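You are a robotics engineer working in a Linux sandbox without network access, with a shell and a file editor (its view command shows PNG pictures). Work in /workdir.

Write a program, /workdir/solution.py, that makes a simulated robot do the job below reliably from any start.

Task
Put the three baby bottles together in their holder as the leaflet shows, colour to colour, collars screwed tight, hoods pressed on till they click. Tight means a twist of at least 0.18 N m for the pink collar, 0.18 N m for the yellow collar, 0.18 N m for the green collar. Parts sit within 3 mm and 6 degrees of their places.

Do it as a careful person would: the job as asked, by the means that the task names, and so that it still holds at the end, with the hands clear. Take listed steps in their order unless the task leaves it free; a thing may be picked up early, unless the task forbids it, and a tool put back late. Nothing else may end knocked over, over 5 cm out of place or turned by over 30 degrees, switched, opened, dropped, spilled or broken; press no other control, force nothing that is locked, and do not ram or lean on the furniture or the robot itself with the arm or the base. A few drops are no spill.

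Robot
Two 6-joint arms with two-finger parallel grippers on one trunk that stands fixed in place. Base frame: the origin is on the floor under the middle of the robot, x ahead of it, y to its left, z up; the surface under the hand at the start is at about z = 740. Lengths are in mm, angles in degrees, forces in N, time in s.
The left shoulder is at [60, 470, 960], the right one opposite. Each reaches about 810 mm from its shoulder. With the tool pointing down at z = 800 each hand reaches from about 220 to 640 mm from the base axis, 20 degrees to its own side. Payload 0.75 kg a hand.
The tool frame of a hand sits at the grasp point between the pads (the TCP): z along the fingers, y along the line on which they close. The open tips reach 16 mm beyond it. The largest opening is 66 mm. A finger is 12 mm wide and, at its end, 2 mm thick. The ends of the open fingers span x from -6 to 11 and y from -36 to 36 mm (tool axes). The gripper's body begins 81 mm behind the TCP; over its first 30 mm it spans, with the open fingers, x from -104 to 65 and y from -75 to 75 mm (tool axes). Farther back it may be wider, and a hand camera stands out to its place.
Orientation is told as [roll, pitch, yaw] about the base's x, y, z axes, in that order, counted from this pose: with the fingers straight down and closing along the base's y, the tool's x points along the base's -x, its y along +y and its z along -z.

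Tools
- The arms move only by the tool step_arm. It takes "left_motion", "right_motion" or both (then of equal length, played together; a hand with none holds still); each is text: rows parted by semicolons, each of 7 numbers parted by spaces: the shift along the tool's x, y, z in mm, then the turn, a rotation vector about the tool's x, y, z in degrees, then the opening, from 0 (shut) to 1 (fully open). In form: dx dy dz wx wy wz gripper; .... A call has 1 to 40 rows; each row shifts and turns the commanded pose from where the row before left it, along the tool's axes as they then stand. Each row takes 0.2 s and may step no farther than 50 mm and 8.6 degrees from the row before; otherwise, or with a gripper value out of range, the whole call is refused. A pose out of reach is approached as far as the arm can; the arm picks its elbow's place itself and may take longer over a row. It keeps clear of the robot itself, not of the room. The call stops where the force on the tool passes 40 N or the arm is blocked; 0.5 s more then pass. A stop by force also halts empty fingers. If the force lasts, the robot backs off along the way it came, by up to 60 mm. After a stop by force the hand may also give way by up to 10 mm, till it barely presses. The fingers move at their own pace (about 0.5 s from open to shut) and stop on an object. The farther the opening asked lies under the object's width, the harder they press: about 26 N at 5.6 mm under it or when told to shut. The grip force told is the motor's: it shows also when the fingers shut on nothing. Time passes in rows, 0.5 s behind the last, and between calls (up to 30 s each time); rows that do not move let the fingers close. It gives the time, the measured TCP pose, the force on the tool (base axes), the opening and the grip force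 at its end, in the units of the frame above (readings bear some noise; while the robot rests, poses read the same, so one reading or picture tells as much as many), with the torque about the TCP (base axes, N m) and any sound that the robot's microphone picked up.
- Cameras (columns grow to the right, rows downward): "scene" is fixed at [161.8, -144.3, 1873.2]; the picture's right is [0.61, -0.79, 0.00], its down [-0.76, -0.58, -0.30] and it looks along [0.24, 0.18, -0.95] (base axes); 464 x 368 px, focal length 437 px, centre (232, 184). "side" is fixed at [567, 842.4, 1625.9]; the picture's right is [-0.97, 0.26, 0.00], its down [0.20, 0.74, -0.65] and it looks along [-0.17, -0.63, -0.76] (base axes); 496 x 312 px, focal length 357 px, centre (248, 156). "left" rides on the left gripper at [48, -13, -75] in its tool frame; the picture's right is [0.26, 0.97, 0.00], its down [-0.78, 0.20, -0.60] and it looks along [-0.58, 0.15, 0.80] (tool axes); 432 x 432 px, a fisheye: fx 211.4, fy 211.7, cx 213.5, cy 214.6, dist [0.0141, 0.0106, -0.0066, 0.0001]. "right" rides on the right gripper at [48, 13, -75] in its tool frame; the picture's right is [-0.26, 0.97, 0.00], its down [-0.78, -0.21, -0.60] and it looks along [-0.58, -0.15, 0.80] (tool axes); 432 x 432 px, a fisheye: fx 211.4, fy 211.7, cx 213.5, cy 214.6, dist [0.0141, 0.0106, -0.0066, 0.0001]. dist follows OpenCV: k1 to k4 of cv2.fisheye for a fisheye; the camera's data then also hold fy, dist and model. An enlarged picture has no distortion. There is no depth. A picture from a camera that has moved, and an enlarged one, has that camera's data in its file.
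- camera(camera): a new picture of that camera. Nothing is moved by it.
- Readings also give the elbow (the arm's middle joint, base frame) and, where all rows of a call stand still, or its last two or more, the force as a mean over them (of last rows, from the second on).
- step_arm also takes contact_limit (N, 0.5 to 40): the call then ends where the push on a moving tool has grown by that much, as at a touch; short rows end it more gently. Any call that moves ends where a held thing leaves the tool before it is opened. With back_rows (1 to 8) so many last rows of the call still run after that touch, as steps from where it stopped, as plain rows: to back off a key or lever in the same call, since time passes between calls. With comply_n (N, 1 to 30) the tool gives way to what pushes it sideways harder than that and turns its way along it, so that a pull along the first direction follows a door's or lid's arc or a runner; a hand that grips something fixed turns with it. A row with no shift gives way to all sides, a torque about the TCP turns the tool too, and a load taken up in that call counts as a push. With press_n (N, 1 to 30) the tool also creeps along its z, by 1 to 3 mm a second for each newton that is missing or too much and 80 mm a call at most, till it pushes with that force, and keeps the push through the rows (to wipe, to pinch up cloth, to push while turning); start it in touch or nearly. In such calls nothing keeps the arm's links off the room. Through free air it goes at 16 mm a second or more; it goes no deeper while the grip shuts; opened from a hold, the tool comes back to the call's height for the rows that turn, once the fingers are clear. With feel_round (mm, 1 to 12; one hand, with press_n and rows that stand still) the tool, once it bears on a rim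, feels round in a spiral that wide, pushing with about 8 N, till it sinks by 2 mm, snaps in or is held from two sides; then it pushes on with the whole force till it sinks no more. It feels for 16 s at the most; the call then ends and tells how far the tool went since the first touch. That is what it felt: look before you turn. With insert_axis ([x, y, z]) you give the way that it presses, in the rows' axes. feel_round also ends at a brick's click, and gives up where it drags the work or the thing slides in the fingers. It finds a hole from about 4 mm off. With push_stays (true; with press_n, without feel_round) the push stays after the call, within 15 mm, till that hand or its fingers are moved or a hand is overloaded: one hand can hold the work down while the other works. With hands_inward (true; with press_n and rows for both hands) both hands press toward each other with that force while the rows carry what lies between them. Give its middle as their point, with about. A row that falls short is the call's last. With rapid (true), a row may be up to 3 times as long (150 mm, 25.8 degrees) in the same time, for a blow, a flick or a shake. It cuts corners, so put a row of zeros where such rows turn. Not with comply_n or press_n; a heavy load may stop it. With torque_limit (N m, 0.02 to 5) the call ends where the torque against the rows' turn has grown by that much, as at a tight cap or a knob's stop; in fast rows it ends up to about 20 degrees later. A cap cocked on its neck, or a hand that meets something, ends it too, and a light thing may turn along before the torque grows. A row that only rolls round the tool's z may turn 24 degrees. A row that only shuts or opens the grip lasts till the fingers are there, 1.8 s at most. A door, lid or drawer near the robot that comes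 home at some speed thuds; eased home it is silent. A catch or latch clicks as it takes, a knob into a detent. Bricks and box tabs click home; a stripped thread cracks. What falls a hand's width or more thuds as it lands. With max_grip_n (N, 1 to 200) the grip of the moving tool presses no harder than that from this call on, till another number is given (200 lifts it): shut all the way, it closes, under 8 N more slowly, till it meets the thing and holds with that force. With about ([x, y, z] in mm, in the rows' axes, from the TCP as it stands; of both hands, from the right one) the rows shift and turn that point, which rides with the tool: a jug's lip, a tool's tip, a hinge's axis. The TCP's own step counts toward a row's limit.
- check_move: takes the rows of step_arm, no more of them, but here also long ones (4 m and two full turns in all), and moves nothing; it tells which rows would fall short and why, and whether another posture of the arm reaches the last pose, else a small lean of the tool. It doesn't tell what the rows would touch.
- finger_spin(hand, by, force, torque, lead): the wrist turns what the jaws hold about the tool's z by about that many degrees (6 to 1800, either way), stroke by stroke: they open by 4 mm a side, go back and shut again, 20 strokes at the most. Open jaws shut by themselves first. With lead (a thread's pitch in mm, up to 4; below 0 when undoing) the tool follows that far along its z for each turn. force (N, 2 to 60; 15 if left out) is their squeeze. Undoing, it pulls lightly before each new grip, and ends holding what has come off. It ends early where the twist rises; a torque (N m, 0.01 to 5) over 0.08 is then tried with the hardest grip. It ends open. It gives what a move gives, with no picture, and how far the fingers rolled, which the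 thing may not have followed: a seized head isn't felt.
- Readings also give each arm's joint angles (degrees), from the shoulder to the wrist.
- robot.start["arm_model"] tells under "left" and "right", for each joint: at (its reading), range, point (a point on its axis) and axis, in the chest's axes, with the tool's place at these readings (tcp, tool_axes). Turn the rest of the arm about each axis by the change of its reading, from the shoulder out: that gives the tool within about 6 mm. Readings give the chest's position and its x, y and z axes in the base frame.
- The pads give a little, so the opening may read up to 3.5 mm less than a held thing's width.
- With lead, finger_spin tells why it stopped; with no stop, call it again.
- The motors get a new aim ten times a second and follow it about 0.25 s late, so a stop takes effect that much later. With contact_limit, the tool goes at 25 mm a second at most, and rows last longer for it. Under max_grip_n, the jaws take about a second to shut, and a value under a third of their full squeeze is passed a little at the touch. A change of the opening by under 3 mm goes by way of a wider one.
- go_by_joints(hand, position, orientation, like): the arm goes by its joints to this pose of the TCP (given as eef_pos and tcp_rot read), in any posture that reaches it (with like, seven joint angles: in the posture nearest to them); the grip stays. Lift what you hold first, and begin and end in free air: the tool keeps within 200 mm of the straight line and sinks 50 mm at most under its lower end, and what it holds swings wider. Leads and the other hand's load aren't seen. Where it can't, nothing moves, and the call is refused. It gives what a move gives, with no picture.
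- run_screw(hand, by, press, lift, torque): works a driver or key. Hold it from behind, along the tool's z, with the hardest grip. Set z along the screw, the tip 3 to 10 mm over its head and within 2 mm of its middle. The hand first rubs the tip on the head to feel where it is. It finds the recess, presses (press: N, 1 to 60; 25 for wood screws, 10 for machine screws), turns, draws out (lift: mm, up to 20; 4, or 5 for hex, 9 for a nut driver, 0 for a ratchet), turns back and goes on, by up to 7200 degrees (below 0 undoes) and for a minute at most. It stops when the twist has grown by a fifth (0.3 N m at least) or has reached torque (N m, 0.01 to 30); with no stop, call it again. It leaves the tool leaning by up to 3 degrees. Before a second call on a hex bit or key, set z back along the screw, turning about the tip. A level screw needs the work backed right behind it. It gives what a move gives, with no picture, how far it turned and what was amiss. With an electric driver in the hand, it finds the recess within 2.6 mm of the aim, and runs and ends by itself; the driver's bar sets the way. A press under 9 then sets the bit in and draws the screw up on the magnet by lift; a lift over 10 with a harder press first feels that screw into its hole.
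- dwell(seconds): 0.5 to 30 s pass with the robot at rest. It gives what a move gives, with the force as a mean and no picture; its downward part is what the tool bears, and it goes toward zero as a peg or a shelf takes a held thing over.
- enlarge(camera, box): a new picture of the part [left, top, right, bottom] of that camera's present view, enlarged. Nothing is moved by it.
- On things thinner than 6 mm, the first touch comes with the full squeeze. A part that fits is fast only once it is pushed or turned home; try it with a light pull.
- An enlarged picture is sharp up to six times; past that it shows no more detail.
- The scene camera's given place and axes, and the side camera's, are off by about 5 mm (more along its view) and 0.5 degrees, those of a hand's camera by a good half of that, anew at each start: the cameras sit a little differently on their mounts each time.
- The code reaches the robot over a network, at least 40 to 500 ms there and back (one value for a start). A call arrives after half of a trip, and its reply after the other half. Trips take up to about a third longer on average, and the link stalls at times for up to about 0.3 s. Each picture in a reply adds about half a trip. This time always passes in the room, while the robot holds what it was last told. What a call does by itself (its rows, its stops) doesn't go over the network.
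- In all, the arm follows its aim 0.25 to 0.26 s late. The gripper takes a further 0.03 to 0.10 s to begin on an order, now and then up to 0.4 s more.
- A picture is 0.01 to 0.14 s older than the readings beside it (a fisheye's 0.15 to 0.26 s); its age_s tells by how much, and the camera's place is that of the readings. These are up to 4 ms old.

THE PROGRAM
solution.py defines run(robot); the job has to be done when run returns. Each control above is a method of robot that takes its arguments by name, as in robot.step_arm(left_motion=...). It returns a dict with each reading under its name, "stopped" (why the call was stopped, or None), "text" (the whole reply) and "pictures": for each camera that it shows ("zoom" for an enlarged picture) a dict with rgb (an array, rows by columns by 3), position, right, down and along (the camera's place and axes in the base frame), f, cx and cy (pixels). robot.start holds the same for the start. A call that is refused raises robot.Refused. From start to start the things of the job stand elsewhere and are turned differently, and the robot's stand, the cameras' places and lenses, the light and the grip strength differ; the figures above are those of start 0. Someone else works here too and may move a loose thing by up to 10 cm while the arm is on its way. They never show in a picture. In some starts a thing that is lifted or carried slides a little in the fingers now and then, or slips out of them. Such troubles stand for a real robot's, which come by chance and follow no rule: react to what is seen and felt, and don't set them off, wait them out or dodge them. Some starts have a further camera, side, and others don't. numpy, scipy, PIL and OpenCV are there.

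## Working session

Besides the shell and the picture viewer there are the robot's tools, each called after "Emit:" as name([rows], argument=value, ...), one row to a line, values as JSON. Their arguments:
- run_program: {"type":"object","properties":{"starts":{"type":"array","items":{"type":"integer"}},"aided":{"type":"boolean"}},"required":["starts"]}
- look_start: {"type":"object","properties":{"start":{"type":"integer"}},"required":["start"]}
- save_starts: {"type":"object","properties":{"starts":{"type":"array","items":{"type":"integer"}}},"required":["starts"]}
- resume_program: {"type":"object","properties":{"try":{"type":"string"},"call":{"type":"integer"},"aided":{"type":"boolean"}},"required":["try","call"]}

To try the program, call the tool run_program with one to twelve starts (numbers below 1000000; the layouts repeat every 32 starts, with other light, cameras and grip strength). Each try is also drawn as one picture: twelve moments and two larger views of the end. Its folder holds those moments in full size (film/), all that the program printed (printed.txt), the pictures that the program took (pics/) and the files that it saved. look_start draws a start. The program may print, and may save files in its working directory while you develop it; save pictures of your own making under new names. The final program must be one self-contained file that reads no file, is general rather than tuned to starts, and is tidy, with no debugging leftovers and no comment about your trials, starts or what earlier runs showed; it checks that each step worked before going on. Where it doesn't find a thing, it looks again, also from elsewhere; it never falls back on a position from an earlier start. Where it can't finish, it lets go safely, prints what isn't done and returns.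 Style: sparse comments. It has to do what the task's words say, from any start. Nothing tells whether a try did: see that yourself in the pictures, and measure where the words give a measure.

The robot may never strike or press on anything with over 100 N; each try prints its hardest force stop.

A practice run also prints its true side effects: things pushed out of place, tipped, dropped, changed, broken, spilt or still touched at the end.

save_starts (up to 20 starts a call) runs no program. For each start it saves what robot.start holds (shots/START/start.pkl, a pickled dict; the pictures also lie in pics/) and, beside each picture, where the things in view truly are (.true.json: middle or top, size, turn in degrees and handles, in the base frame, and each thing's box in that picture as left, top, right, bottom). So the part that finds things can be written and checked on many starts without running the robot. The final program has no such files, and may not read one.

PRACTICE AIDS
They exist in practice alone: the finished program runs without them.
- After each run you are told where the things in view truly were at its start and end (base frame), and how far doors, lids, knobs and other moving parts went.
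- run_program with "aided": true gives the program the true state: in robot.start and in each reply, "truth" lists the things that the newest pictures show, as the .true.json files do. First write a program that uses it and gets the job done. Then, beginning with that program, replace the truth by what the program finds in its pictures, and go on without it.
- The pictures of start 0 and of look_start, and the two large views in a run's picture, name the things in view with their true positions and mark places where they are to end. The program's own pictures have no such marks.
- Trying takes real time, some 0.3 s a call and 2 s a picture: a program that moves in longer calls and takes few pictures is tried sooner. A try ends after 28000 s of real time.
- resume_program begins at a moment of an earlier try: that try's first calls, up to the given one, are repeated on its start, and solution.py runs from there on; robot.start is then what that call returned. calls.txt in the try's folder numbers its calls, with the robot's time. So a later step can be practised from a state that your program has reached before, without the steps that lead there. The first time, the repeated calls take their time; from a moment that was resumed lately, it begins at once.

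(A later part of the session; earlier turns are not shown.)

```bash
cd /workdir; cat src/c_arm.py src/d_world.py
```

```text
# ---------------------------------------------------------------- arms

UPPER_ARM, FOREARM, HAND, CRANK = 305.9, 300.0, 200.0, 11.31
JOINT_LO = np.array([-150, -95, 24, -100, 10, -168])
JOINT_HI = np.array([150, 70.5, 168, 100, 120, 168])
STIFFNESS = np.array([0.75, 4.63, 3.96, 1.36, 0.65, 0.18])  # N m per degree
ROW_STEP = np.array([4.5, 4.5, 5, 8, 7, 8])
OPEN = 66.0
TIP_X, TIP_Z = 3.2, 15.3
CAMERA_PLAY = np.array([0.35, 0.35, 0.35, 0.08, 0.08, 0.08])


class Trouble(Exception):
    """A step did not work."""


class Dropped(Trouble):
    """A part has left the fingers."""


class Changed(Exception):
    """Things aren't as a step was planned for."""


def finger_edges(width):
    """Outline rows of both fingertips in the tool frame."""
    rows = []
    for a, b, normal, count in (((7, 0, 15), (-0.7, 0, 15), (0, -1, 1), 6),
                                ((-2.3, 0, 12), (-10.1, 0, -25), (-1, -1, 0), 12),
                                ((8.6, 2.7, 12), (13.4, 12.8, -12), (1, 0, 1), 12)):
        points = np.linspace(a, b, count) + [0, width / 2, 0]
        rows.append(np.c_[points, np.tile(np.r_[np.subtract(b, a), normal], (count, 1))])
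    rows = np.vstack(rows)
    return np.vstack([rows, rows * np.tile([1, -1, 1], 3)])


# z, least x, greatest x and thickness along a finger
FINGER = np.array([(15.3, -1.7, 8, 1.5), (5, -3.8, 10, 6), (-8, -6.5, 12.7, 11.5), (-22, -9.5, 15.5, 17),
                   (-40, -13, 21, 25), (-55, -16, 32, 36), (-78, -16, 32, 36)])


def hand_points(width):
    """Points on the fingers, the gripper's body, its camera, its motor and the wrist, in the tool frame."""
    slices = np.vstack([FINGER, (FINGER[1:] + FINGER[:-1]) / 2])
    points = [(x, side * (width / 2 + t), z) for z, lo, hi, thick in slices
              for x in (lo, (lo + hi) / 2, hi) for t in (0, thick) for side in (1, -1)]
    points += itertools.product(range(-30, 31, 15), range(-75, 76, 15), (-81,))
    points += itertools.product((45, 55, 65), range(-30, 31, 12), (-70,))
    points += itertools.product(range(-104, -40, 15), range(-26, 27, 13), (-93,))
    points += itertools.product((-104, -35, 35, 65), (-30, 0, 30), (-112, -130))
    points += itertools.product((-40, 0, 40), (-40, 0, 40), (-160, -200))
    return np.array(points, float)


class Arm:
    """One arm: its kinematics, its calibration against the cameras, and motion that allows for joint friction."""

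    def __init__(self, robot, side, estimate):
        self.robot, self.side, self.estimate = robot, side, estimate
        self.sign = 1 if side == 'left' else -1
        self.shoulder = np.round(np.add(robot.start['arm_model'][side]['point'][1], robot.start['chest position']), -1)
        # joint offsets, sag, base shift and lean, camera shift and turn
        sigma = [1.2, 0.8, 0.8, 3, 2, 3.5] + [0.3, 0.3, 0.2] + [5, 5, 3, 0.3, 0.3] + [3, 3, 3, 0.25, 0.25, 0.25]
        self.index = estimate.add(0, sigma)
        self.grip, self.held, self.heard, self.knows_fingers = 1.0, None, '', False
        self.read(robot.start)
        self.planned = self.centre = self.command = self.q
        self.slack, self.push = np.zeros(6), None
        picture = View(robot.start['pictures'][side])
        self.mount = np.array([48, -12.5 * self.sign, -75]), self.forward(self.q)[1].T @ picture.R

    # kinematics as the motors read them

    def chain(self, q):
        """Joint axes, points on them, and the tool's pose."""
        base = rot_z(q[0])
        fore = base @ rot_y(q[1] + q[2])
        wrist = fore @ rot_z(q[3]) @ rot_y(q[4])
        elbow = self.shoulder + UPPER_ARM * (base @ rot_y(q[1] + CRANK))[:, 2]
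        centre = elbow + FOREARM * fore[:, 2]
        axes = np.array([UP, base[:, 1], base[:, 1], fore[:, 2], wrist[:, 1], wrist[:, 2]])
        points = np.array([self.shoulder, self.shoulder, elbow, centre, centre, centre])
        return axes, points, centre + HAND * wrist[:, 2], wrist @ rot_z(q[5])

    def forward(self, q):
        return self.chain(q)[2:]

    def inverse(self, p, R):
        w = p - HAND * R[..., 2] - self.shoulder
        reach, lean = norm(w), angle(unit(w), UP)
        bend = np.arccos(np.clip((reach ** 2 - UPPER_ARM ** 2 - FOREARM ** 2) / (2 * UPPER_ARM * FOREARM), -1, 1))
        upper = lean - np.degrees(np.arctan2(FOREARM * np.sin(bend), UPPER_ARM + FOREARM * np.cos(bend)))
        fore = upper + np.degrees(bend)
        M = np.swapaxes(rot_z(bearing(w)) @ rot_y(fore), -1, -2) @ R
        wrist = np.arctan2(M[..., 1, 2], M[..., 0, 2]), np.arccos(M[..., 2, 2]), np.arctan2(M[..., 2, 1], -M[..., 2, 0])
        return np.stack([bearing(w), upper - CRANK, fore - upper + CRANK, *np.degrees(wrist)], -1)

    # kinematics as they truly are

    @staticmethod
    def loads(q):
        upper, fore, hand = np.sin(np.radians([q[..., 1] + CRANK, q[..., 1] + q[..., 2], q[..., 1] + q[..., 2] + q[..., 4]]))
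        return np.stack([upper + 0.6 * fore + 0.2 * hand, fore + 0.3 * hand, hand], -1)

    def joint_error(self, q, k):
        error = np.zeros_like(q) + k[:6]
        error[..., [1, 2, 4]] += k[6:9] * self.loads(q)
        return error

    def pose_at(self, q, k=None):
        k = self.estimate.x[self.index] if k is None else k
        p, R = self.forward(q + self.joint_error(q, k))
        lean = turn([k[12], k[13], 0])
        return self.shoulder + k[9:12] + lean @ (p - self.shoulder), lean @ R

    def pose(self):
        return self.pose_at(self.q)

    def joints_for(self, p, R):
        k = self.estimate.x[self.index]
        lean = turn([k[12], k[13], 0])
        q = self.inverse(self.shoulder + (p - self.shoulder - k[9:12]) @ lean, lean.T @ R)
        return q - self.joint_error(q, k)

    def margin(self, p, R):
        """Degrees left to the nearest joint limit; below zero where the pose is out of reach."""
        q = self.joints_for(p, R)
        return np.minimum(q - JOINT_LO, JOINT_HI - q).min(-1)

    def camera(self, k):
        """The camera's pose, and how it shifts and turns with each calibration entry."""
        p, R = self.pose_at(self.q, k)
        eye = p + R @ (self.mount[0] + k[14:17])
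        axes, points, _, _ = self.chain(self.q + self.joint_error(self.q, k))
        joints = np.c_[np.radians(np.cross(axes, eye - points)), axes]
        level, none = np.eye(3)[:2], np.zeros((3, 3))
        ways = np.vstack([joints, joints[[1, 2, 4]] * self.loads(self.q)[:, None], np.c_[np.eye(3), none],
                          np.c_[np.radians(np.cross(level, eye - self.shoulder)), level], np.c_[R.T, none], np.c_[none, R.T]])
        return eye, R @ turn(k[17:20]) @ self.mount[1], ways.T

    def doubt(self):
        """Degrees by which the camera's direction is uncertain."""
        ways = self.camera(self.estimate.x[self.index])[2][3:]
        return np.sqrt(np.trace(ways @ self.estimate.P[np.ix_(self.index, self.index)] @ ways.T))

    def levers(self, q, point):
        """Millimetres that a point of the tool moves per radian of each joint."""
        axes, points, p, R = self.chain(q + self.joint_error(q, self.estimate.x[self.index]))
        return np.cross(axes, p + R @ point - points)

    def cover(self, view):
        """Mark the pixels that this hand's own fingers hide."""
        p, R = self.pose()
        for side, pair in itertools.product((1, -1), zip(FINGER, FINGER[1:])):
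            corners = [(x, side * (self.width / 2 + t), z) for z, lo, hi, thick in pair for x in (lo, hi) for t in (0, thick)]
            hull = cv2.convexHull(np.round(view.project(p + np.array(corners) @ R.T)).astype(np.int32))
            cv2.fillConvexPoly(view.blind, hull, 1)
        view.blind[int(view.c[1] + 0.8 * view.f[1]):] = 1
        view.blind = cv2.dilate(view.blind, np.ones((5, 5), np.uint8))

    def load(self):
        """The held part where it is now."""
        p, R = self.pose()
        return self.held.at(p + R @ self.hold[0], R @ self.hold[1])

    def set_hold(self, solid):
        p, R = self.pose()
        self.hold = R.T @ (solid.p - p), R.T @ solid.R

    # motion

    def read(self, reply):
        R = Rotation.from_euler('xyz', reply[self.side + '_tcp_rot'], degrees=True).as_matrix() @ DOWN
        self.q = self.inverse(np.array(reply[self.side + '_eef_pos']), R)
        self.width = reply[self.side + '_width']
        self.force = np.array(reply.get(self.side + '_mean force', reply[self.side + '_contact_force']))
        self.torque = np.array(reply[self.side + '_torque'])
        self.heard += str(reply.get('heard', ''))
        return reply

    def aim(self, q, slack, push=0.0):
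        """The command under which the joints rest at q and push down; slack is the way each last moved."""
        reach = UPPER_ARM * np.sin(np.radians(q[1] + CRANK)) + FOREARM * np.sin(np.radians(q[1] + q[2]))
        sag = np.array([0, 0.21 - 0.00275 * reach, -0.47, 0, 0, 0])
        friction = np.array([0.08, 0.05 + 0.0017 * reach, 0.35, 0.1, 0.19, 0.1])
        bend = -self.levers(q, UP * 12)[:, 2] * push / 1000 / STIFFNESS if push else 0
        return q + sag + slack * friction + bend

    def send(self, rows, **options):
        text = ';'.join(' '.join('%.3f' % v for v in row) for row in rows)
        stopped = self.read(self.robot.step_arm(**{self.side + '_motion': text}, **options))['stopped']
        if stopped:
            self.planned, self.push = self.q, None
        # the joints wander round a centre, so after a short move only part of a miss is lasting
        lasting = 0.55 + 0.4 * ramp(np.abs(self.planned - self.centre), 0.5, 6) if self.push is None else 1.0
        self.centre = self.planned + lasting * (self.q - self.planned)
        if self.held and self.grip == 0 and self.width < 0.6 * 2 * GRIPS[self.held.kind].radius:
            part, self.held = self.held, None
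            part.state = 'lost'
            raise Dropped('the %s slipped out of the fingers' % part)
        return stopped

    def follow(self, path, push=None, rest=0, **options):
        """Run along joint positions, one a row, in free air or pushing down (N); gives the reason of a stop."""
        if self.push is None:
            self.planned, self.command = self.centre, self.aim(self.centre, self.slack)
        rows, pushes = [], np.zeros(len(path)) + (0 if push is None else push)
        self.push = None if push is None else pushes[-1]
        for q, force in zip(path, pushes):
            self.slack = np.where(np.abs(q - self.planned) > 0.02, np.sign(q - self.planned), self.slack)
            if force:
                self.slack[1:3] = 1
            elif push is not None and q is self.planned:
                self.slack[1:3] = -0.3
            p, R = self.forward(self.command)
            self.planned, self.command = q, self.aim(q, self.slack, force)
            p1, R1 = self.forward(self.command)
            parts = int(max(norm(p1 - p) / 49, norm(turn_of(R.T @ R1)) / 8.5)) + 1
            part = turn_of(R.T @ R1) / parts
            rows += [[*((R @ turn(part * i)).T @ (p1 - p) / parts), *part, self.grip] for i in range(parts)]
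        rows += [[0, 0, 0, 0, 0, 0, self.grip]] * rest
        for i in range(0, len(rows), 40):
            stopped = self.send(rows[i:i + 40], **options)
            if stopped:
                return stopped
        return None

    def move(self, path, **options):
        stopped = self.follow(path, **options)
        if stopped:
            raise Trouble('the %s arm was stopped: %s' % (self.side, stopped))

    def press(self, force, rows=4, at=None):
        """Push straight down from where the tool is, or from the joint positions at."""
        self.planned = self.q if at is None else at
        return self.follow([self.planned] * rows, np.linspace(self.push or 0, force, rows + 1)[1:], rest=3)

    def ease_off(self):
        if self.push is not None:
            self.planned = self.q
            self.follow([self.q] * 4, np.linspace(self.push, 0, 5)[1:])

    def line(self, p, R, pace=25.0, start=None):
        """Joint positions along a straight line of the true tool."""
        p0, R0 = start or self.pose()
        swing = turn_of(R @ R0.T)
        s = eased(int(1.4 * max(norm(p - p0) / pace, norm(swing) / 7)) + 1)
        return list(self.joints_for(p0 + s * (p - p0), turn(s * swing) @ R0))

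    def shifted(self, offset, pace=25.0):
        p, R = self.pose()
        return self.line(p + offset, R, pace)

    @staticmethod
    def swing(q0, q1):
        return list(q0 + eased(int(1.4 * np.max(np.abs(q1 - q0) / ROW_STEP)) + 1) * (q1 - q0))

    def settle(self, p, R, point, within):
        """Creep until a point of the tool is where the pose puts it; small steps are left to the freer joints."""
        misses = 0
        for attempt in range(5):
            p1, R1 = self.pose_at(self.centre)
            off, askew = p + R @ point - p1 - R1 @ point, norm(turn_of(R @ R1.T))
            misses = misses + 1 if attempt and norm(off) > 6 else 0
            if misses > (attempt < 4):
                raise Trouble('the %s hand is blocked' % self.side)
            if attempt == 4 or (norm(off * [1, 1, 0.6]) < within and askew < 1.5):
                note('settled', attempt, off, round(askew, 1))  #DBG
                return
            if norm(off) > 3 or askew >= 1.5:
                self.move(self.line(p, R, 6))
                continue
            J = np.radians(self.levers(self.q, point))
            spread = J * np.array([1, 1, 0, 2, 4, 0])[:, None]
            step = spread @ np.linalg.solve(J.T @ spread + np.eye(3), off)
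            self.move([self.centre + step * (np.abs(step) * norm(J) > 0.25)])

    def clicked(self):
        return 'snap' in self.heard or 'click' in self.heard

        self.grip = float(np.clip(opening / OPEN, 0, 1))
        self.planned = self.centre if self.push is None else self.planned
        self.send([[0, 0, 0, 0, 0, 0, self.grip]])


# ---------------------------------------------------------------- what stands where

# Ways in which a part may have moved between the pads: along the tool's x and z, and round its y.
SLIDES = ((0, 0, 0), (4, 0, 0), (-4, 0, 0), (0, 6, 0), (0, -6, 0), (0, 0, 10), (0, 0, -10), (0, 0, 20), (0, 0, -20))


class Part(Solid):
    """A solid whose place is part of the estimate; it is lost, loose, held or fitted."""

    def __init__(self, estimate, kind, colour=None):
        self.estimate, self.index = estimate, estimate.add(0, [1, 1, 1])
        super().__init__(kind, colour, np.zeros(3))
        self.state, self.examined, self.votes = 'lost', False, np.zeros(3)
        self.missed, self.stopovers, self.to_turn = 0, 0, 0.0

    @property
    def p(self):
        return self.estimate.x[self.index]

    @p.setter
    def p(self, value):
        self.estimate.x[self.index] = value

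    def put(self, solid, sigma, state='loose'):
        self.R, self.state = solid.R, state
        self.estimate.reset(self.index, solid.p, sigma)

    def __str__(self):
        return ' '.join(filter(None, (self.colour, self.kind)))


< truncated lines 320-372 >
...     for level in self.covered > 0.75 * self.seen + 0.05]
        count = np.cumprod(filled, 0).sum(0)
        height = (TABLE + self.LEVELS[count] * (count > 0)).astype(np.float32)
        return cv2.resize(height, AREA.shape[1::-1], interpolation=cv2.INTER_NEAREST)


class Ground:
    """Heights of all that stands on the table, for a hand that comes from above."""

    def __init__(self, solids, clutter):
        height = np.full(AREA.shape[:2], TABLE, np.float32)
        for solid in solids:
            X = solid.skin()
            np.maximum.at(height, cell_of(X), X[:, 2])
        self.tight, self.near, self.wide = (widened(height, radius) for radius in (2.5, 8, 22))
        self.clutter, self.near_clutter = clutter, widened(clutter, 12)

    @staticmethod
    def depth(height, X):
        """How far the lowest of each set of points lies under the heights."""
        return (height[cell_of(X)] - X[..., 2]).max(-1)

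    def cost(self, X):
        tight, near, wide, clutter, near_clutter = (
            self.depth(height, X) for height in (self.tight, self.near, self.wide, self.clutter, self.near_clutter))
        buried = np.maximum(self.clutter[cell_of(X)] - X[..., 2], 0).mean(-1)
        return (100 * ramp(tight, -1.5, 2) + 4 * ramp(near, -2, 6) + ramp(wide, -2, 15)
                + 24 * ramp(clutter, 0, 70) + 22 * ramp(buried, 0, 10) + 6 * ramp(near_clutter, 0, 60))


class World:
    def __init__(self, robot):
        self.robot, self.estimate, self.clutter, self.refuted = robot, Filter(), Clutter(), []
        self.arms = [Arm(robot, side, self.estimate) for side in ('left', 'right')]
        self.scene = FixedCamera(robot.start['pictures']['scene'], self.estimate)
        self.stacks = [[Part(self.estimate, 'ring', colour)] for colour in COLOURS]
        self.parts = [stack[0] for stack in self.stacks]
        self.parts += [Part(self.estimate, kind, colour if kind in ('collar', 'hood') else None)
                       for kind in ORDER for colour in COLOURS]

    def having(self, *states):
        return [part for part in self.parts if part.state in states]

    def standing(self):
        return self.having('loose', 'fitted')

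    def lose(self, part):
        part.state = 'lost'
        self.refuted.append(part.at(part.p))

    def plate(self):
        """The holder's base, as discs along its length and at its corners."""
        rings = [stack[0].p * [1, 1, 0] + UP * TABLE for stack in self.stacks if stack[0].state == 'fitted']
        if not rings:
            return []
        centre, along = np.mean(rings, 0), unit(max((a - b for a in rings for b in rings), key=norm))
        return [Solid('plate', None, centre + along * a + np.cross(UP, along) * b) for a in np.linspace(-115, 115, 9) for b in (-28, 28)]

    def ground(self, without=(), added=()):
        solids = [part for part in self.standing() if part not in without]
        return Ground(solids + self.plate() + list(added), self.clutter.height())

    def finished(self):
        """The bottles as they will stand in the end."""
        return [Solid(kind, None, stack[0].p + UP * SEATS[kind].height) for stack in self.stacks for kind in ('bottle', 'hood')]

    def loosen(self, parts, together, each=0.0):
        """Admit that these parts may have been pushed sideways."""
        if parts:
            level = np.eye(3)[:2]
            ways = np.vstack([np.tile(level * together, len(parts)), block_diag(*[level * each] * len(parts))])
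            self.estimate.loosen(np.concatenate([part.index for part in parts]), ways)

    def place_view(self, view, source):
        view.p, view.R, _ = source.camera(self.estimate.x[source.index])

    def find_fingers(self, arm, view):
        """Calibrate the camera's place on the gripper by the fingertips in its picture."""
        estimate, index = self.estimate, arm.index[14:20]
        before, information = estimate.x.copy(), np.linalg.inv(estimate.P)
        for reach in (14, 10, 7, 5, 3, 2, 2):
            self.place_view(view, arm)
            p, R = arm.pose()
            rows = (finger_edges(arm.width).reshape(-1, 3) @ R.T).reshape(-1, 9) + np.r_[p, np.zeros(6)]
            X, uv, n = view.contour(rows)
            offset, strength, slope = view.edges(X, uv, n, 'black', reach)
            J = np.zeros((len(X), len(before)))
            J[:, index] = -np.c_[slope @ R, np.radians(np.cross(X - view.p, slope)) @ R]
            x, H, misfit = robust_step(J, offset, strength * 0.5, information, information @ (before - estimate.x), reach)
            estimate.x += x
        support = np.mean(strength * (np.abs(misfit) < 1.2))
        note('fingers', arm.side, round(support, 2), np.round(estimate.x[index], 2))  #DBG
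        if support > 0.55:
            estimate.P = np.linalg.inv(H)
        else:
            estimate.x[:] = before
        return support > 0.55

    def rough_turn(self, view, parts):
        """The turn of the camera that best lays the coloured parts over their colours."""
        spots = {'ring': (31, 37), 'collar': (19, 24), 'hood': (15, 35), 'vent': (13, 62)}
        best = np.zeros(3)
        around = heading(np.arange(0, 360, 45))
        marks = [(part.tint, part.p + (around * spots[part.kind][0] + UP * spots[part.kind][1]) @ part.R.T)
                 for part in parts if part.kind in spots]
        maps = {tint: cv2.GaussianBlur(likeness(view.rgb, tint), (0, 0), 2) for tint, _ in marks}
        for step, count in ((1.5, 6), (0.5, 3)):
            turns = best + step * np.array(list(itertools.product(range(-count, count + 1), repeat=3)))
            back, score = turn(-turns), -0.01 * norm(turns) ** 2
            for tint, X in marks:
                uv = view.project(np.einsum('kij,nj->kni', back, X - view.p) + view.p).astype(np.float32)
                score = score + cv2.remap(maps[tint], uv[..., 0].copy(), uv[..., 1].copy(), cv2.INTER_LINEAR).sum(1)
            best = turns[np.argmax(score)]
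        return best

    def adjust(self, view, source, parts, others, reaches, first_turn):
        """Fit the estimate to the parts' edges in one picture; gives the information and each part's support."""
        estimate, size = self.estimate, len(self.estimate.x)
        before = estimate.x.copy()
        information = np.zeros((size + 6 + len(parts),) * 2)
        information[:size, :size] = np.linalg.inv(estimate.P)
        extra = np.arange(size, len(information))
        play = CAMERA_PLAY if isinstance(source, Arm) else CAMERA_PLAY / 4
        information[extra, extra] = 1 / np.r_[play, np.full(len(parts), 0.3)] ** 2
        wobble = np.r_[np.zeros(3), first_turn]
        for reach in reaches:
            eye, R, ways = source.camera(estimate.x[source.index])
            view.p, view.R = eye + wobble[:3], turn(wobble[3:]) @ R
            blocks, owners = [], []
            for i, part in enumerate(parts):
                X, uv, n = view.outline(part, others)
                if len(X) >= 12:
                    offset, strength, slope = view.edges(X, uv, n, part.tint, reach, view.is_smooth(part))
                    J = np.zeros((len(X), len(information)))
                    J[:, size:size + 6] = -np.c_[slope, np.radians(np.cross(X - view.p, slope))]
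                    J[:, source.index] = J[:, size:size + 6] @ ways
                    J[:, part.index], J[:, size + 6 + i] = slope, 1
                    blocks.append(np.c_[J, offset, strength, strength * point_weight(len(X))])
                    owners += [i] * len(X)
            if not blocks:
                return None, {}
            rows, owners = np.vstack(blocks), np.array(owners)
            pull = information @ np.r_[before - estimate.x, -wobble, np.zeros(len(parts))]
            x, H, misfit = robust_step(rows[:, :-3], rows[:, -3], rows[:, -1], information, pull, reach)
            estimate.x += x[:size]
            wobble += x[size:size + 6]
        eye, R, _ = source.camera(estimate.x[source.index])
        view.p, view.R = eye + wobble[:3], turn(wobble[3:]) @ R
        on_edge = rows[:, -2] * (np.abs(misfit) < 1.2)
        return H, {parts[i]: on_edge[owners == i].mean() for i in set(owners)}

    def observe(self, view, source, hiding=()):
        """Update the estimate from one picture, and note in it how well it bears out each part."""
        estimate, doubt = self.estimate, source.doubt()
        self.place_view(view, source)
        others = self.standing() + list(hiding)
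        parts = [part for part in self.standing() if view.pixel_size(part.middle) < 3.6]
        first_turn = self.rough_turn(view, parts) if doubt > 1.2 else np.zeros(3)
        reaches = (9, 7, 5, 3, 2, 2) if doubt > 0.4 else (6, 4, 2, 2)
        before, view.placed, view.support = estimate.x.copy(), doubt < 0.6, {}
        for _ in range(3):
            H, support = self.adjust(view, source, parts, others, reaches, first_turn)
            view.support.update(support)
            parts = [part for part in support if support[part] > 0.4]
            if len(parts) == len(support) and len(parts) >= (4 if doubt > 1.2 else 1):
                estimate.P, view.placed = np.linalg.inv(H)[:len(before), :len(before)], True
                break
            estimate.x[:] = before
        else:
            self.place_view(view, source)
        note('seen', round(doubt, 2), view.placed, ' '.join('%s%s:%d' % ((k.colour or ' ')[0], k.kind[0], v * 100) for k, v in view.support.items()))  #DBG

    def in_plain_view(self, view, part, hiding):
        if view.pixel_size(part.middle) > 1.5:
            return False
        whole = part.shape.outline((view.p - part.p) @ part.R, max(1.2, 2.5 * view.pixel_size(part.middle)))
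        return len(view.outline(part, self.standing() + hiding)[0]) > 0.6 * len(whole)

    def search(self, view, source, hiding=(), fallen=False, least=0.42):
        """Look for the lost parts in a picture."""
        lost = [part for part in self.having('lost') if part.kind != 'ring']
        wanted = [(part.kind, part.colour) for part in lost]
        found = find_parts(view, wanted, self.standing() + list(hiding), self.refuted, fallen, least)
        for solid in found:
            part = min((part for part in self.having('lost') if (part.kind, part.colour) == (solid.kind, solid.colour)),
                       key=lambda part: norm(part.p - solid.p))
            part.put(solid, [12, 12, 3 if solid.lean > 20 else 0.8])
            part.votes, part.examined, part.shunned, part.stopovers = np.zeros(3), solid.lean < 20, (), 0
            note('found', part, part.p, round(part.lean))  #DBG
        if found:
            self.observe(view, source, hiding)

    def digest(self, view, source, hiding):
        self.observe(view, source, hiding)
        if not view.placed:
            return
        missed = [part for part in self.having('loose') if view.support.get(part, 1) < 0.25 and self.in_plain_view(view, part, hiding)]
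        for part in missed:
            note('missed', part, part.p, part.missed)  #DBG
            part.state, part.missed = 'lost', part.missed + 1
        self.search(view, source, hiding)
        for part in self.parts:
            if part in missed and part.missed < 2:
                part.state = 'loose'
            elif part in missed and part.state == 'lost':
                self.lose(part)
            if view.support.get(part, 0) > 0.4:
                part.missed = 0
        self.clutter.add(view, self.standing() + hiding, self.plate())
        for part in self.having('loose'):
            if part.kind == 'bottle' and view.support.get(part, 0) > 0.4:
                part.votes += band_votes(view, part, self.standing() + hiding)

    def find_held(self, arm, view):
        """See how the held part lies in the fingers; it may have slid or swung between the pads."""
        last, R, others = arm.load(), arm.pose()[1], self.standing()
        options = dict(pivot=GRIPS[last.kind].height, frame=R)
        pivot = grip_point(last)
        fits = [fit([view], last, others, [1.5, 0.5, 1], [0.7, 1, 0.7], (6, 4, 2, 2), **options)]
        for x, z, swing in SLIDES:
            T = turn(R[:, 1] * swing)
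            guess = last.at(pivot + T @ (last.p - pivot) + R @ [x, 0, z], T @ last.R)
            fits.append(fit([view], guess, others, [4, 0.7, 4], [1.5, 6, 1.5], (10, 7, 5, 3, 2, 2), **options))
        # a pose that hides a part of the outline must not gain by that
        lengths = np.array([len(view.outline(solid, others)[0]) + 1 for solid, _ in fits])
        worth = [(support - 0.35) * length / lengths[0] - 0.004 * norm(grip_point(solid) - pivot)
                 - 0.002 * angle(solid.axis, last.axis) for (solid, support), length in zip(fits, lengths)]
        worth[0] += 0.03
        best, support = fits[np.argmax(worth)]
        firm = fits[0]; note('held %.2f %.2f' % (firm[1], support), firm[0].p - last.p, turn_of(align(last.axis, firm[0].axis)), best.p - firm[0].p, turn_of(align(firm[0].axis, best.axis)))  #DBG
        if support > 0.3:
            arm.set_hold(best)
        return arm.load()

    def look(self, arm):
        view = View(self.robot.camera(camera=arm.side)['pictures'][arm.side])
        arm.knows_fingers = arm.knows_fingers or (not arm.held and self.find_fingers(arm, view))
        self.place_view(view, arm)
        arm.cover(view)
        self.digest(view, arm, [self.find_held(arm, view)] if arm.held else [])
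        sketch(view, self.standing() + ([arm.load()] if arm.held else []), arm.side)  #DBG
        return view

    def look_from_above(self):
        """Take in the whole table with the scene camera."""
        whole = self.robot.camera(camera='scene')['pictures']['scene']
        rows, columns = (np.linspace(0, size, TILES + 1).astype(int).tolist() for size in whole['rgb'].shape[:2])
        boxes = [[columns[j], rows[i], columns[j + 1], rows[i + 1]] for i in range(TILES) for j in range(TILES)]
        view = View(stitch(whole, [self.robot.enlarge(camera='scene', box=box)['pictures']['zoom'] for box in boxes]))
        hiding = [arm.load() for arm in self.arms if arm.held]
        self.observe(view, self.scene, hiding)
        self.follow_holder(view, self.scene)
        for part in self.having('loose'):
            if view.support.get(part, 1) < 0.3:
                part.state = 'lost'
        self.search(view, self.scene, hiding, fallen=True, least=0.3)
        sketch(view, self.standing(), 'scene', 1)  #DBG
        return view

    def follow_holder(self, view, source):
        """Find the holder if it isn't where it was thought to be, and take its bottles along."""
        if all(stack[0].state == 'fitted' and view.support.get(stack[0], 1) > 0.3 for stack in self.stacks):
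            return
        for stack, ring in zip(self.stacks, find_holder(view, self.having('loose'))):
            for part in stack:
                part.put(ring if part is stack[0] else part.at(np.r_[ring.p[:2], part.p[2]]), [1, 1, 0.4], 'fitted')
            self.loosen(stack, 12)
        self.observe(view, source)
```

```bash
cd /workdir; cat src/a_geo.py src/e_plan.py
```

```text
"""Assemble three baby bottles in their holder: bottles, vent tubes, teats, collars, hoods."""
import itertools
from collections import Counter, namedtuple
from contextlib import suppress

import cv2
import numpy as np
from scipy import ndimage
from scipy.linalg import block_diag
from scipy.spatial.transform import Rotation

TABLE = 740.0
UP = np.array([0.0, 0.0, 1.0])
DOWN = np.diag([-1.0, 1.0, -1.0])
COLOURS = ('pink', 'yellow', 'green')
ORDER = ('bottle', 'vent', 'teat', 'collar', 'hood')

# Where a part is gripped: height over its foot, radius there, and how far the fingertips reach past that point.
Grip = namedtuple('Grip', 'height radius depth')
GRIPS = {'bottle': Grip(97, 20, 7), 'vent': Grip(60, 19.4, 3.5), 'teat': Grip(10.5, 13.6, 4),
         'collar': Grip(10.5, 27, 6), 'hood': Grip(18, 26.5, 9)}
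# Where it goes: its foot over the table, how far above that it enters and is clear, and the push that seats it.
Seat = namedtuple('Seat', 'height entry clear push')
SEATS = {'bottle': Seat(12, 26, 26, 5), 'vent': Seat(60, 14, 56, 4), 'teat': Seat(124, 5, 8, 3),
         'collar': Seat(111, 15.5, 51, 6), 'hood': Seat(122.5, 7.5, 40, 17)}


# ---------------------------------------------------------------- geometry

def unit(v):
    return v / (np.linalg.norm(v, axis=-1, keepdims=True) + 1e-12)


def norm(v):
    return np.linalg.norm(v, axis=-1)


def ramp(x, lo, hi):
    return np.clip((x - lo) / (hi - lo), 0, 1)


def turn(v):
    """Rotation matrix of a rotation vector in degrees."""
    return Rotation.from_rotvec(np.radians(v).reshape(-1, 3)).as_matrix().reshape(*np.shape(v), 3)


def turn_of(R):
    return np.degrees(Rotation.from_matrix(R).as_rotvec())


def rot_y(a):
    return turn(np.multiply.outer(a, [0.0, 1.0, 0.0]))


def rot_z(a):
    return turn(np.multiply.outer(a, UP))


def angle(a, b):
    return np.degrees(np.arccos(np.clip(np.sum(a * b, -1), -1, 1)))


def align(a, b):
    """The shortest rotation that takes direction a to direction b."""
    axis = np.cross(a, b)
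    if norm(axis) < 1e-6:
        axis = np.cross(a, [0.6, 0.8, 0.0])
    return turn(unit(axis) * angle(a, b))


def heading(a):
    a = np.radians(a)
    return np.stack([np.cos(a), np.sin(a), 0 * a], -1)


def bearing(v):
    return np.degrees(np.arctan2(v[..., 1], v[..., 0]))


def eased(count):
    """Shares of a way, one a row, that start and end gently."""
    return (1 - np.cos(np.pi * np.arange(1, count + 1) / count))[:, None] / 2


class Shape:
    """A solid of revolution; the profile (r, z) runs from the axis outward, up and back, and its wall may bear a band."""

    def __init__(self, profile, band=()):
        self.band = band
        self.profile = p = np.array(profile, float)
        self.sides = np.roll(p, -1, 0) - p
        self.normals = unit(self.sides[:, ::-1] * [1, -1])
        self.radius, self.height = p.max(0)
        self.span = np.hypot(self.radius, self.height / 2)
        mask = np.zeros((int(self.height * 4) + 9, int(self.radius * 4) + 9), np.uint8)
        corners = np.where(p[:, :1] == 0, p - [2, 0], p) + [0, 1]
        cv2.fillPoly(mask, [np.round(corners * 64).astype(np.int32)], 1, shift=4)
        self.mask = cv2.erode(mask, np.ones((3, 3), np.uint8)) > 0
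        self.skin = np.vstack([heading(np.linspace(0, 360, int(3 * r) + 2)) * r + UP * z for a, side in zip(p, self.sides)
                               for r, z in np.linspace(a, a + side, int(norm(side) / 2) + 2)])

    def contains(self, P):
        i = np.clip((P[..., 2] + 1) * 4 + 0.5, 0, self.mask.shape[0] - 1).astype(int)
        j = np.clip(np.hypot(P[..., 0], P[..., 1]) * 4 + 0.5, 0, self.mask.shape[1] - 1).astype(int)
        return self.mask[i, j]

    def outline(self, eye, step):
        """Rows of point, tangent and outward normal along the contours seen from eye."""
        rho, facing = np.hypot(eye[0], eye[1]) + 1e-6, np.arctan2(eye[1], eye[0])
        rows = []
        for (r, z), side, before, n in zip(self.profile, self.sides, np.roll(self.normals, 1, 0), self.normals):
            if r > 0 and before[0] * n[1] > before[1] * n[0]:
                a = np.linspace(0, 2 * np.pi, max(12, int(2 * np.pi * r / step)), endpoint=False)
                sight = np.c_[rho * np.cos(a) - r, np.full(len(a), eye[2] - z)]
                a = a[(sight @ before) * (sight @ n) < 0] + facing
                c, s, one, m = np.cos(a), np.sin(a), np.ones(len(a)), before + n
                rows.append(np.c_[r * c, r * s, z * one, -s, c, 0 * one, m[0] * c, m[0] * s, m[1] * one])
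            count = int(norm(side) / step + 0.5)
            if n[0] > 0.05 and count:
                limb = (n[0] * r - n[1] * (eye[2] - z)) / (n[0] * rho)
                q = [r, z] + side * ((np.arange(count) + 0.5) / count)[:, None]
                for a in facing + np.arccos(limb) * np.array([1, -1]) if abs(limb) < 1 else ():
                    plane = np.array([[np.cos(a), np.sin(a), 0], UP])
                    rows.append(np.c_[q @ plane, np.tile(np.r_[side @ plane, n @ plane], (count, 1))])
        for z, inward in zip(self.band, (1, -1)):
            a = np.arange(-np.pi / 2, np.pi / 2, step / self.radius)
            a = a[np.ptp(self.band) * (rho * np.cos(a) - self.radius) > 0.4 * step * norm(eye - UP * z)] + facing
            around = heading(np.degrees(a))
            rows.append(np.c_[around * self.radius + UP * z, np.cross(UP, around), np.tile(UP * inward, (len(a), 1))])
        return np.vstack(rows)


SHAPES = {
    'ring': Shape([(0, 12), (33, 12), (33, 36.5), (32, 37.8), (29, 37.8), (27.8, 36.2), (27.8, 13), (0, 13)]),
    'plate': Shape([(0, 0), (24, 0), (24, 12), (0, 12)]),
    'bottle': Shape([(0, 0), (25, 0), (27, 2), (27, 75), (25.5, 81), (20.5, 87), (20, 92), (20, 99),
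                     (19.3, 104), (17, 104), (17, 88), (0, 88)], band=(63.5, 74)),
    'vent': Shape([(0, 0), (4.4, 0), (4.4, 39), (14.5, 48), (14.5, 54), (19.4, 54), (19.4, 63), (9, 63),
                   (9, 68), (0, 68)]),
    'teat': Shape([(0, 0), (19.5, 0), (19.5, 2.5), (13.5, 2.5), (13.7, 11), (11.9, 17), (7.9, 21), (5.3, 25),
                   (5.2, 29), (5.7, 33.3), (4.2, 36.8), (0, 38.2)]),
    'collar': Shape([(22, 0), (26.8, 0), (27, 14.5), (25, 17.5), (23, 17.5), (23, 23.5), (21.8, 24.8),
                     (14.6, 24.8), (14.6, 22.5), (22, 22.5)]),
    'hood': Shape([(0, 0), (26.5, 0), (26.5, 28), (24.3, 38.6), (19.2, 45.3), (13.9, 47.4), (8, 48.7), (0, 49)]),
}
RING_PITCH = 88.0


class Solid:
    """A shape with a colour at a pose; p is the middle of its foot."""
    shunned = ()

    def __init__(self, kind, colour, p, R=None):
        self.kind, self.colour, self.shape = kind, colour, SHAPES[kind]
        self.p = np.array(p, float)
        self.R = np.eye(3) if R is None else R

    @property
    def axis(self):
        return self.R[:, 2]

    @property
    def middle(self):
        return self.p + self.axis * self.shape.height / 2

    @property
    def tint(self):
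        return {'bottle': 'white', 'vent': 'blue', 'teat': 'amber'}.get(self.kind, self.colour)

    def at(self, p, R=None):
        return Solid(self.kind, self.colour, p, self.R if R is None else R)

    @property
    def lean(self):
        return angle(self.axis, UP)

    def skin(self, every=1):
        return self.p + self.shape.skin[::every] @ self.R.T

    def hides(self, X, eye):
        span = self.shape.span
        sight = unit(eye - X)
        t = np.sum((self.middle - X) * sight, 1)
        near = (norm(X + t[:, None] * sight - self.middle) < span) & (t > -span)
        if near.any():
            ts = np.maximum(t[near, None] + np.linspace(-span, span, int(span * 1.5)), 1.5)
            near[near] = self.shape.contains((X[near, None] + ts[..., None] * sight[near, None] - self.p) @ self.R).any(1)
        return near


# ---------------------------------------------------------------- planning

TILTS = np.array([0, 6, 12, 18, 24, 30, 36, 41, 46, 51, 56, 62, 75, 90, 105, 120, 135, 150, 180,
                  -25, -37, -45, -53, -62, -75, -90, -105, -120, -135, -150])
HEADINGS = np.arange(0, 360, 12)
IMPOSSIBLE = 60.0
Move = namedtuple('Move', 'cost arm tilt spot')


def tool(tilt, way):
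    """The tool's turn with the fingers leaning by tilt toward the heading way, the camera behind them."""
    return rot_z(way) @ rot_y(-np.asarray(tilt, float)) @ DOWN


def pad(kind):
    """The point of the tool that goes to a part's grip."""
    return np.array([TIP_X, 0, TIP_Z - GRIPS[kind].depth])


def tilt_in_hand(arm):
    """Which of the tilts brings the held part nearest to upright."""
    return np.argmax(tool(TILTS, 0)[:, 2] @ arm.hold[1][:, 2])


def toe(kind, tilt):
    """How much higher a leaning hand grips, so that its fingertips' corners stay off a teat's flange."""
    return 4 * abs(np.sin(np.radians(tilt))) * (kind == 'teat')


def opening(kind):
    return min(OPEN, 2 * GRIPS[kind].radius + 18)


def grip_point(solid):
    return solid.p + solid.axis * GRIPS[solid.kind].height


def strain(arm, p, R):
    """How awkward poses are for the arm."""
    q = arm.joints_for(p, R)
    margin = np.minimum(q - JOINT_LO, JOINT_HI - q).min(-1)
    return (100 * (margin < 1) + 3 * ramp(margin, 14, 1) ** 2 + (q[..., 3] / 50) ** 2 + 0.6 * (q[..., 5] / 120) ** 2
            + 1.5 * ramp(q[..., 2], 65, 30) + (angle(R[..., 2], -UP) / 24) ** 2)


def grasps(arm, solid, ground, lift):
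    """Tool turns for holding solid, by tilt and heading, and their costs; the hand must be free to rise by lift."""
    frame = solid.R
    if solid.lean > 20:
        frame = rot_z(bearing(solid.axis)) @ rot_y(solid.lean)
    R = frame @ tool(TILTS[:, None], HEADINGS)
    p = grip_point(solid) - R @ pad(solid.kind)
    cost = np.maximum(strain(arm, p, R), strain(arm, p + UP * lift, R)) + 1.5 * (TILTS[:, None] < 0)
    cost += 100 * ((np.abs(R[..., 2, 1]) > 0.45) | (angle(R[..., 2], -UP) > 65)) + 30 * R[..., 2, 1] ** 2
    for failed in solid.shunned:
        cost += 15 * ramp(np.sum(R * failed, (-1, -2)), 2.8, 3)
    fit_for = cost < IMPOSSIBLE
    cost[fit_for] += ground.cost(p[fit_for, None] + hand_points(opening(solid.kind)) @ np.swapaxes(R[fit_for], -1, -2))
    return R, cost


def approach_height(solid):
    """How far over its grasp the hand stands clear of a part."""
    return max(solid.skin(3)[:, 2].max() + 18, TABLE + 60) - grip_point(solid)[2] + GRIPS[solid.kind].depth


def seated(part, stack):
    """The part as it is to sit on the stack."""
    return Solid(part.kind, part.colour, np.r_[centre_of(stack), TABLE + SEATS[part.kind].height])


def centre_of(stack):
    return np.mean([part.p[:2] for part in stack[{1: 0, 2: 1, 3: 1, 4: 1, 5: 4}[len(stack)]:]], 0)


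def column(world, part):
    """The part and all that is under it."""
    return [other for other in world.standing() if norm(other.p[:2] - part.p[:2]) < 15]


class Planner:
    """Chooses arms and tilts; a part keeps its tilt in the hand, so taking and putting it share one."""

    def __init__(self, world):
        self.world, self.known = world, {}

    def by_tilt(self, solid, lift, ground):
        return np.array([grasps(arm, solid, ground, lift)[1].min(1) for arm in self.world.arms])

    def taking(self, part):
        if part not in self.known:
            self.known[part] = self.by_tilt(part, 15, self.world.ground(column(self.world, part)))
        return self.known[part]

    def putting(self, part, stack):
        key = part.kind, stack[0]
            cost = self.by_tilt(seated(part, stack), SEATS[part.kind].clear + 6, self.world.ground(stack))
            self.known[key] = cost + 100 * (TILTS < 0)

    def best(self, cost, spot=None):
        side, tilt = np.unravel_index(cost.argmin(), cost.shape)
        return Move(cost[side, tilt], self.world.arms[side], tilt, spot)

    def direct(self, part, stack):
        return self.best(self.taking(part) + self.putting(part, stack))

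    def spots(self, part):
        """Poses at free places on the table, with the costs of holding the part there; a fallen part may lie again."""
        ground, fallen = self.world.ground([part], self.world.finished()), part.lean > 20
        room = (part.shape.span if fallen else part.shape.radius) + 22
        free = widened(np.maximum(ground.tight, ground.clutter), room) < TABLE + 1
        places = AREA[::10, ::10][free[::10, ::10] & (AREA[::10, ::10, 0] > 270)]
        far = np.max([norm(places - arm.shoulder) for arm in self.world.arms], 0)
        poses = resting_poses(part.kind, False) + resting_poses(part.kind, True)[:18 * fallen:2]
        for place, (R, z) in itertools.product(places[np.argsort(far)[:20]], poses):
            solid = resting(part, place + UP * (TABLE + z), R)
            yield solid, self.by_tilt(solid, 15, ground) + 8 * (part.kind == 'vent' and solid.lean < 20)

    def aside(self, part):
        """The move that brings a part to a free place."""
        moves = [self.best(self.taking(part) + cost, solid) for solid, cost in self.spots(part)]
        return min(moves, key=lambda move: move.cost, default=Move(np.inf, None, None, None))

    def shut_in_later(self):
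        """The loose parts that will be hard to get at once the bottles stand in the holder, and those in their way."""
        loose = self.world.having('loose')
        for part in loose:
            earlier = [other for other in loose if ORDER.index(other.kind) < ORDER.index(part.kind)]
            if part.kind != 'bottle' and min(norm(part.p - stack[0].p) for stack in self.world.stacks) < 260:
                later = self.by_tilt(part, 15, self.world.ground(earlier + [part], self.world.finished())).min()
                if later > 20:
                    yield from self.in_the_way(part)
                if later > self.taking(part).min() + 10:
                    yield part

    def in_the_way(self, part):
        """The loose parts without which this one would be much easier to get at."""
        for other in self.world.having('loose'):
            if self.taking(part).min() > 20 and other is not part and norm(other.p - part.p) < 200:
                if self.by_tilt(part, 15, self.world.ground([part, other])).min() < self.taking(part).min() - 15:
                    yield other

    def next_move(self, part, stack):
        """The move onto the stack, or first to a place on the table from where that goes better in one or two more."""
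        move, putting = self.direct(part, stack), self.putting(part, stack)
        detour = (6 if part.lean > 20 else 2.5) + 15 * max(part.stopovers - 1, 0)
        least = min(move.cost, 100)
        spots = list(self.spots(part)) if least > self.taking(part).min() + putting.min() + detour else []
        if spots:
            costs = np.array([cost for _, cost in spots])
            onward = (costs + putting).min((1, 2)) + detour
            onward = np.minimum(onward, ((costs[:, None] + costs).min((2, 3)) + onward).min(1) + detour)
            for (solid, cost), rest in zip(spots, onward):
                first = self.best(self.taking(part) + cost, solid)
                if first.cost + rest < least:
                    move, least = first, first.cost + rest
        return move


def raised(arm, p, R, z):
    """The pose lifted to the height z, and leaning outward as far as the arm's reach then needs."""
    p = np.r_[p[:2], max(z, p[2])]
    across = heading(bearing(p - arm.shoulder) - 90)
    leans = turn(across * np.array([0, 4, 8, 12, 17, 22, 28, 35, 45, -10, -20])[:, None]) @ R
    margins = arm.margin(p, leans)
    return p, leans[np.argmax(np.minimum(margins, 4))]


def route(arm, p, R, ground):
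    """Joint positions that lead up, over all that stands in between, and down to a pose."""
    start = arm.pose()
    points = hand_points(arm.width)
    if arm.held:
        points = np.vstack([points, (arm.load().skin(25) - start[0]) @ start[1]])
    for z in np.arange(min(start[0][2], p[2]), 1100, 15):
        first, last = raised(arm, *start, z), raised(arm, p, R, z)
        across = arm.swing(arm.joints_for(*first), arm.joints_for(*last))
        X = np.array([at + points @ turned.T for at, turned in map(arm.pose_at, across)])
        if ground.depth(ground.wide, X).max() < -12 and X[..., 2].min() > TABLE + 75:
            break
    up = arm.line(*first) if norm(first[0] - start[0]) > 1 else []
    down = arm.line(p, R, start=last) if norm(last[0] - p) > 1 else []
    return up + across + down
```

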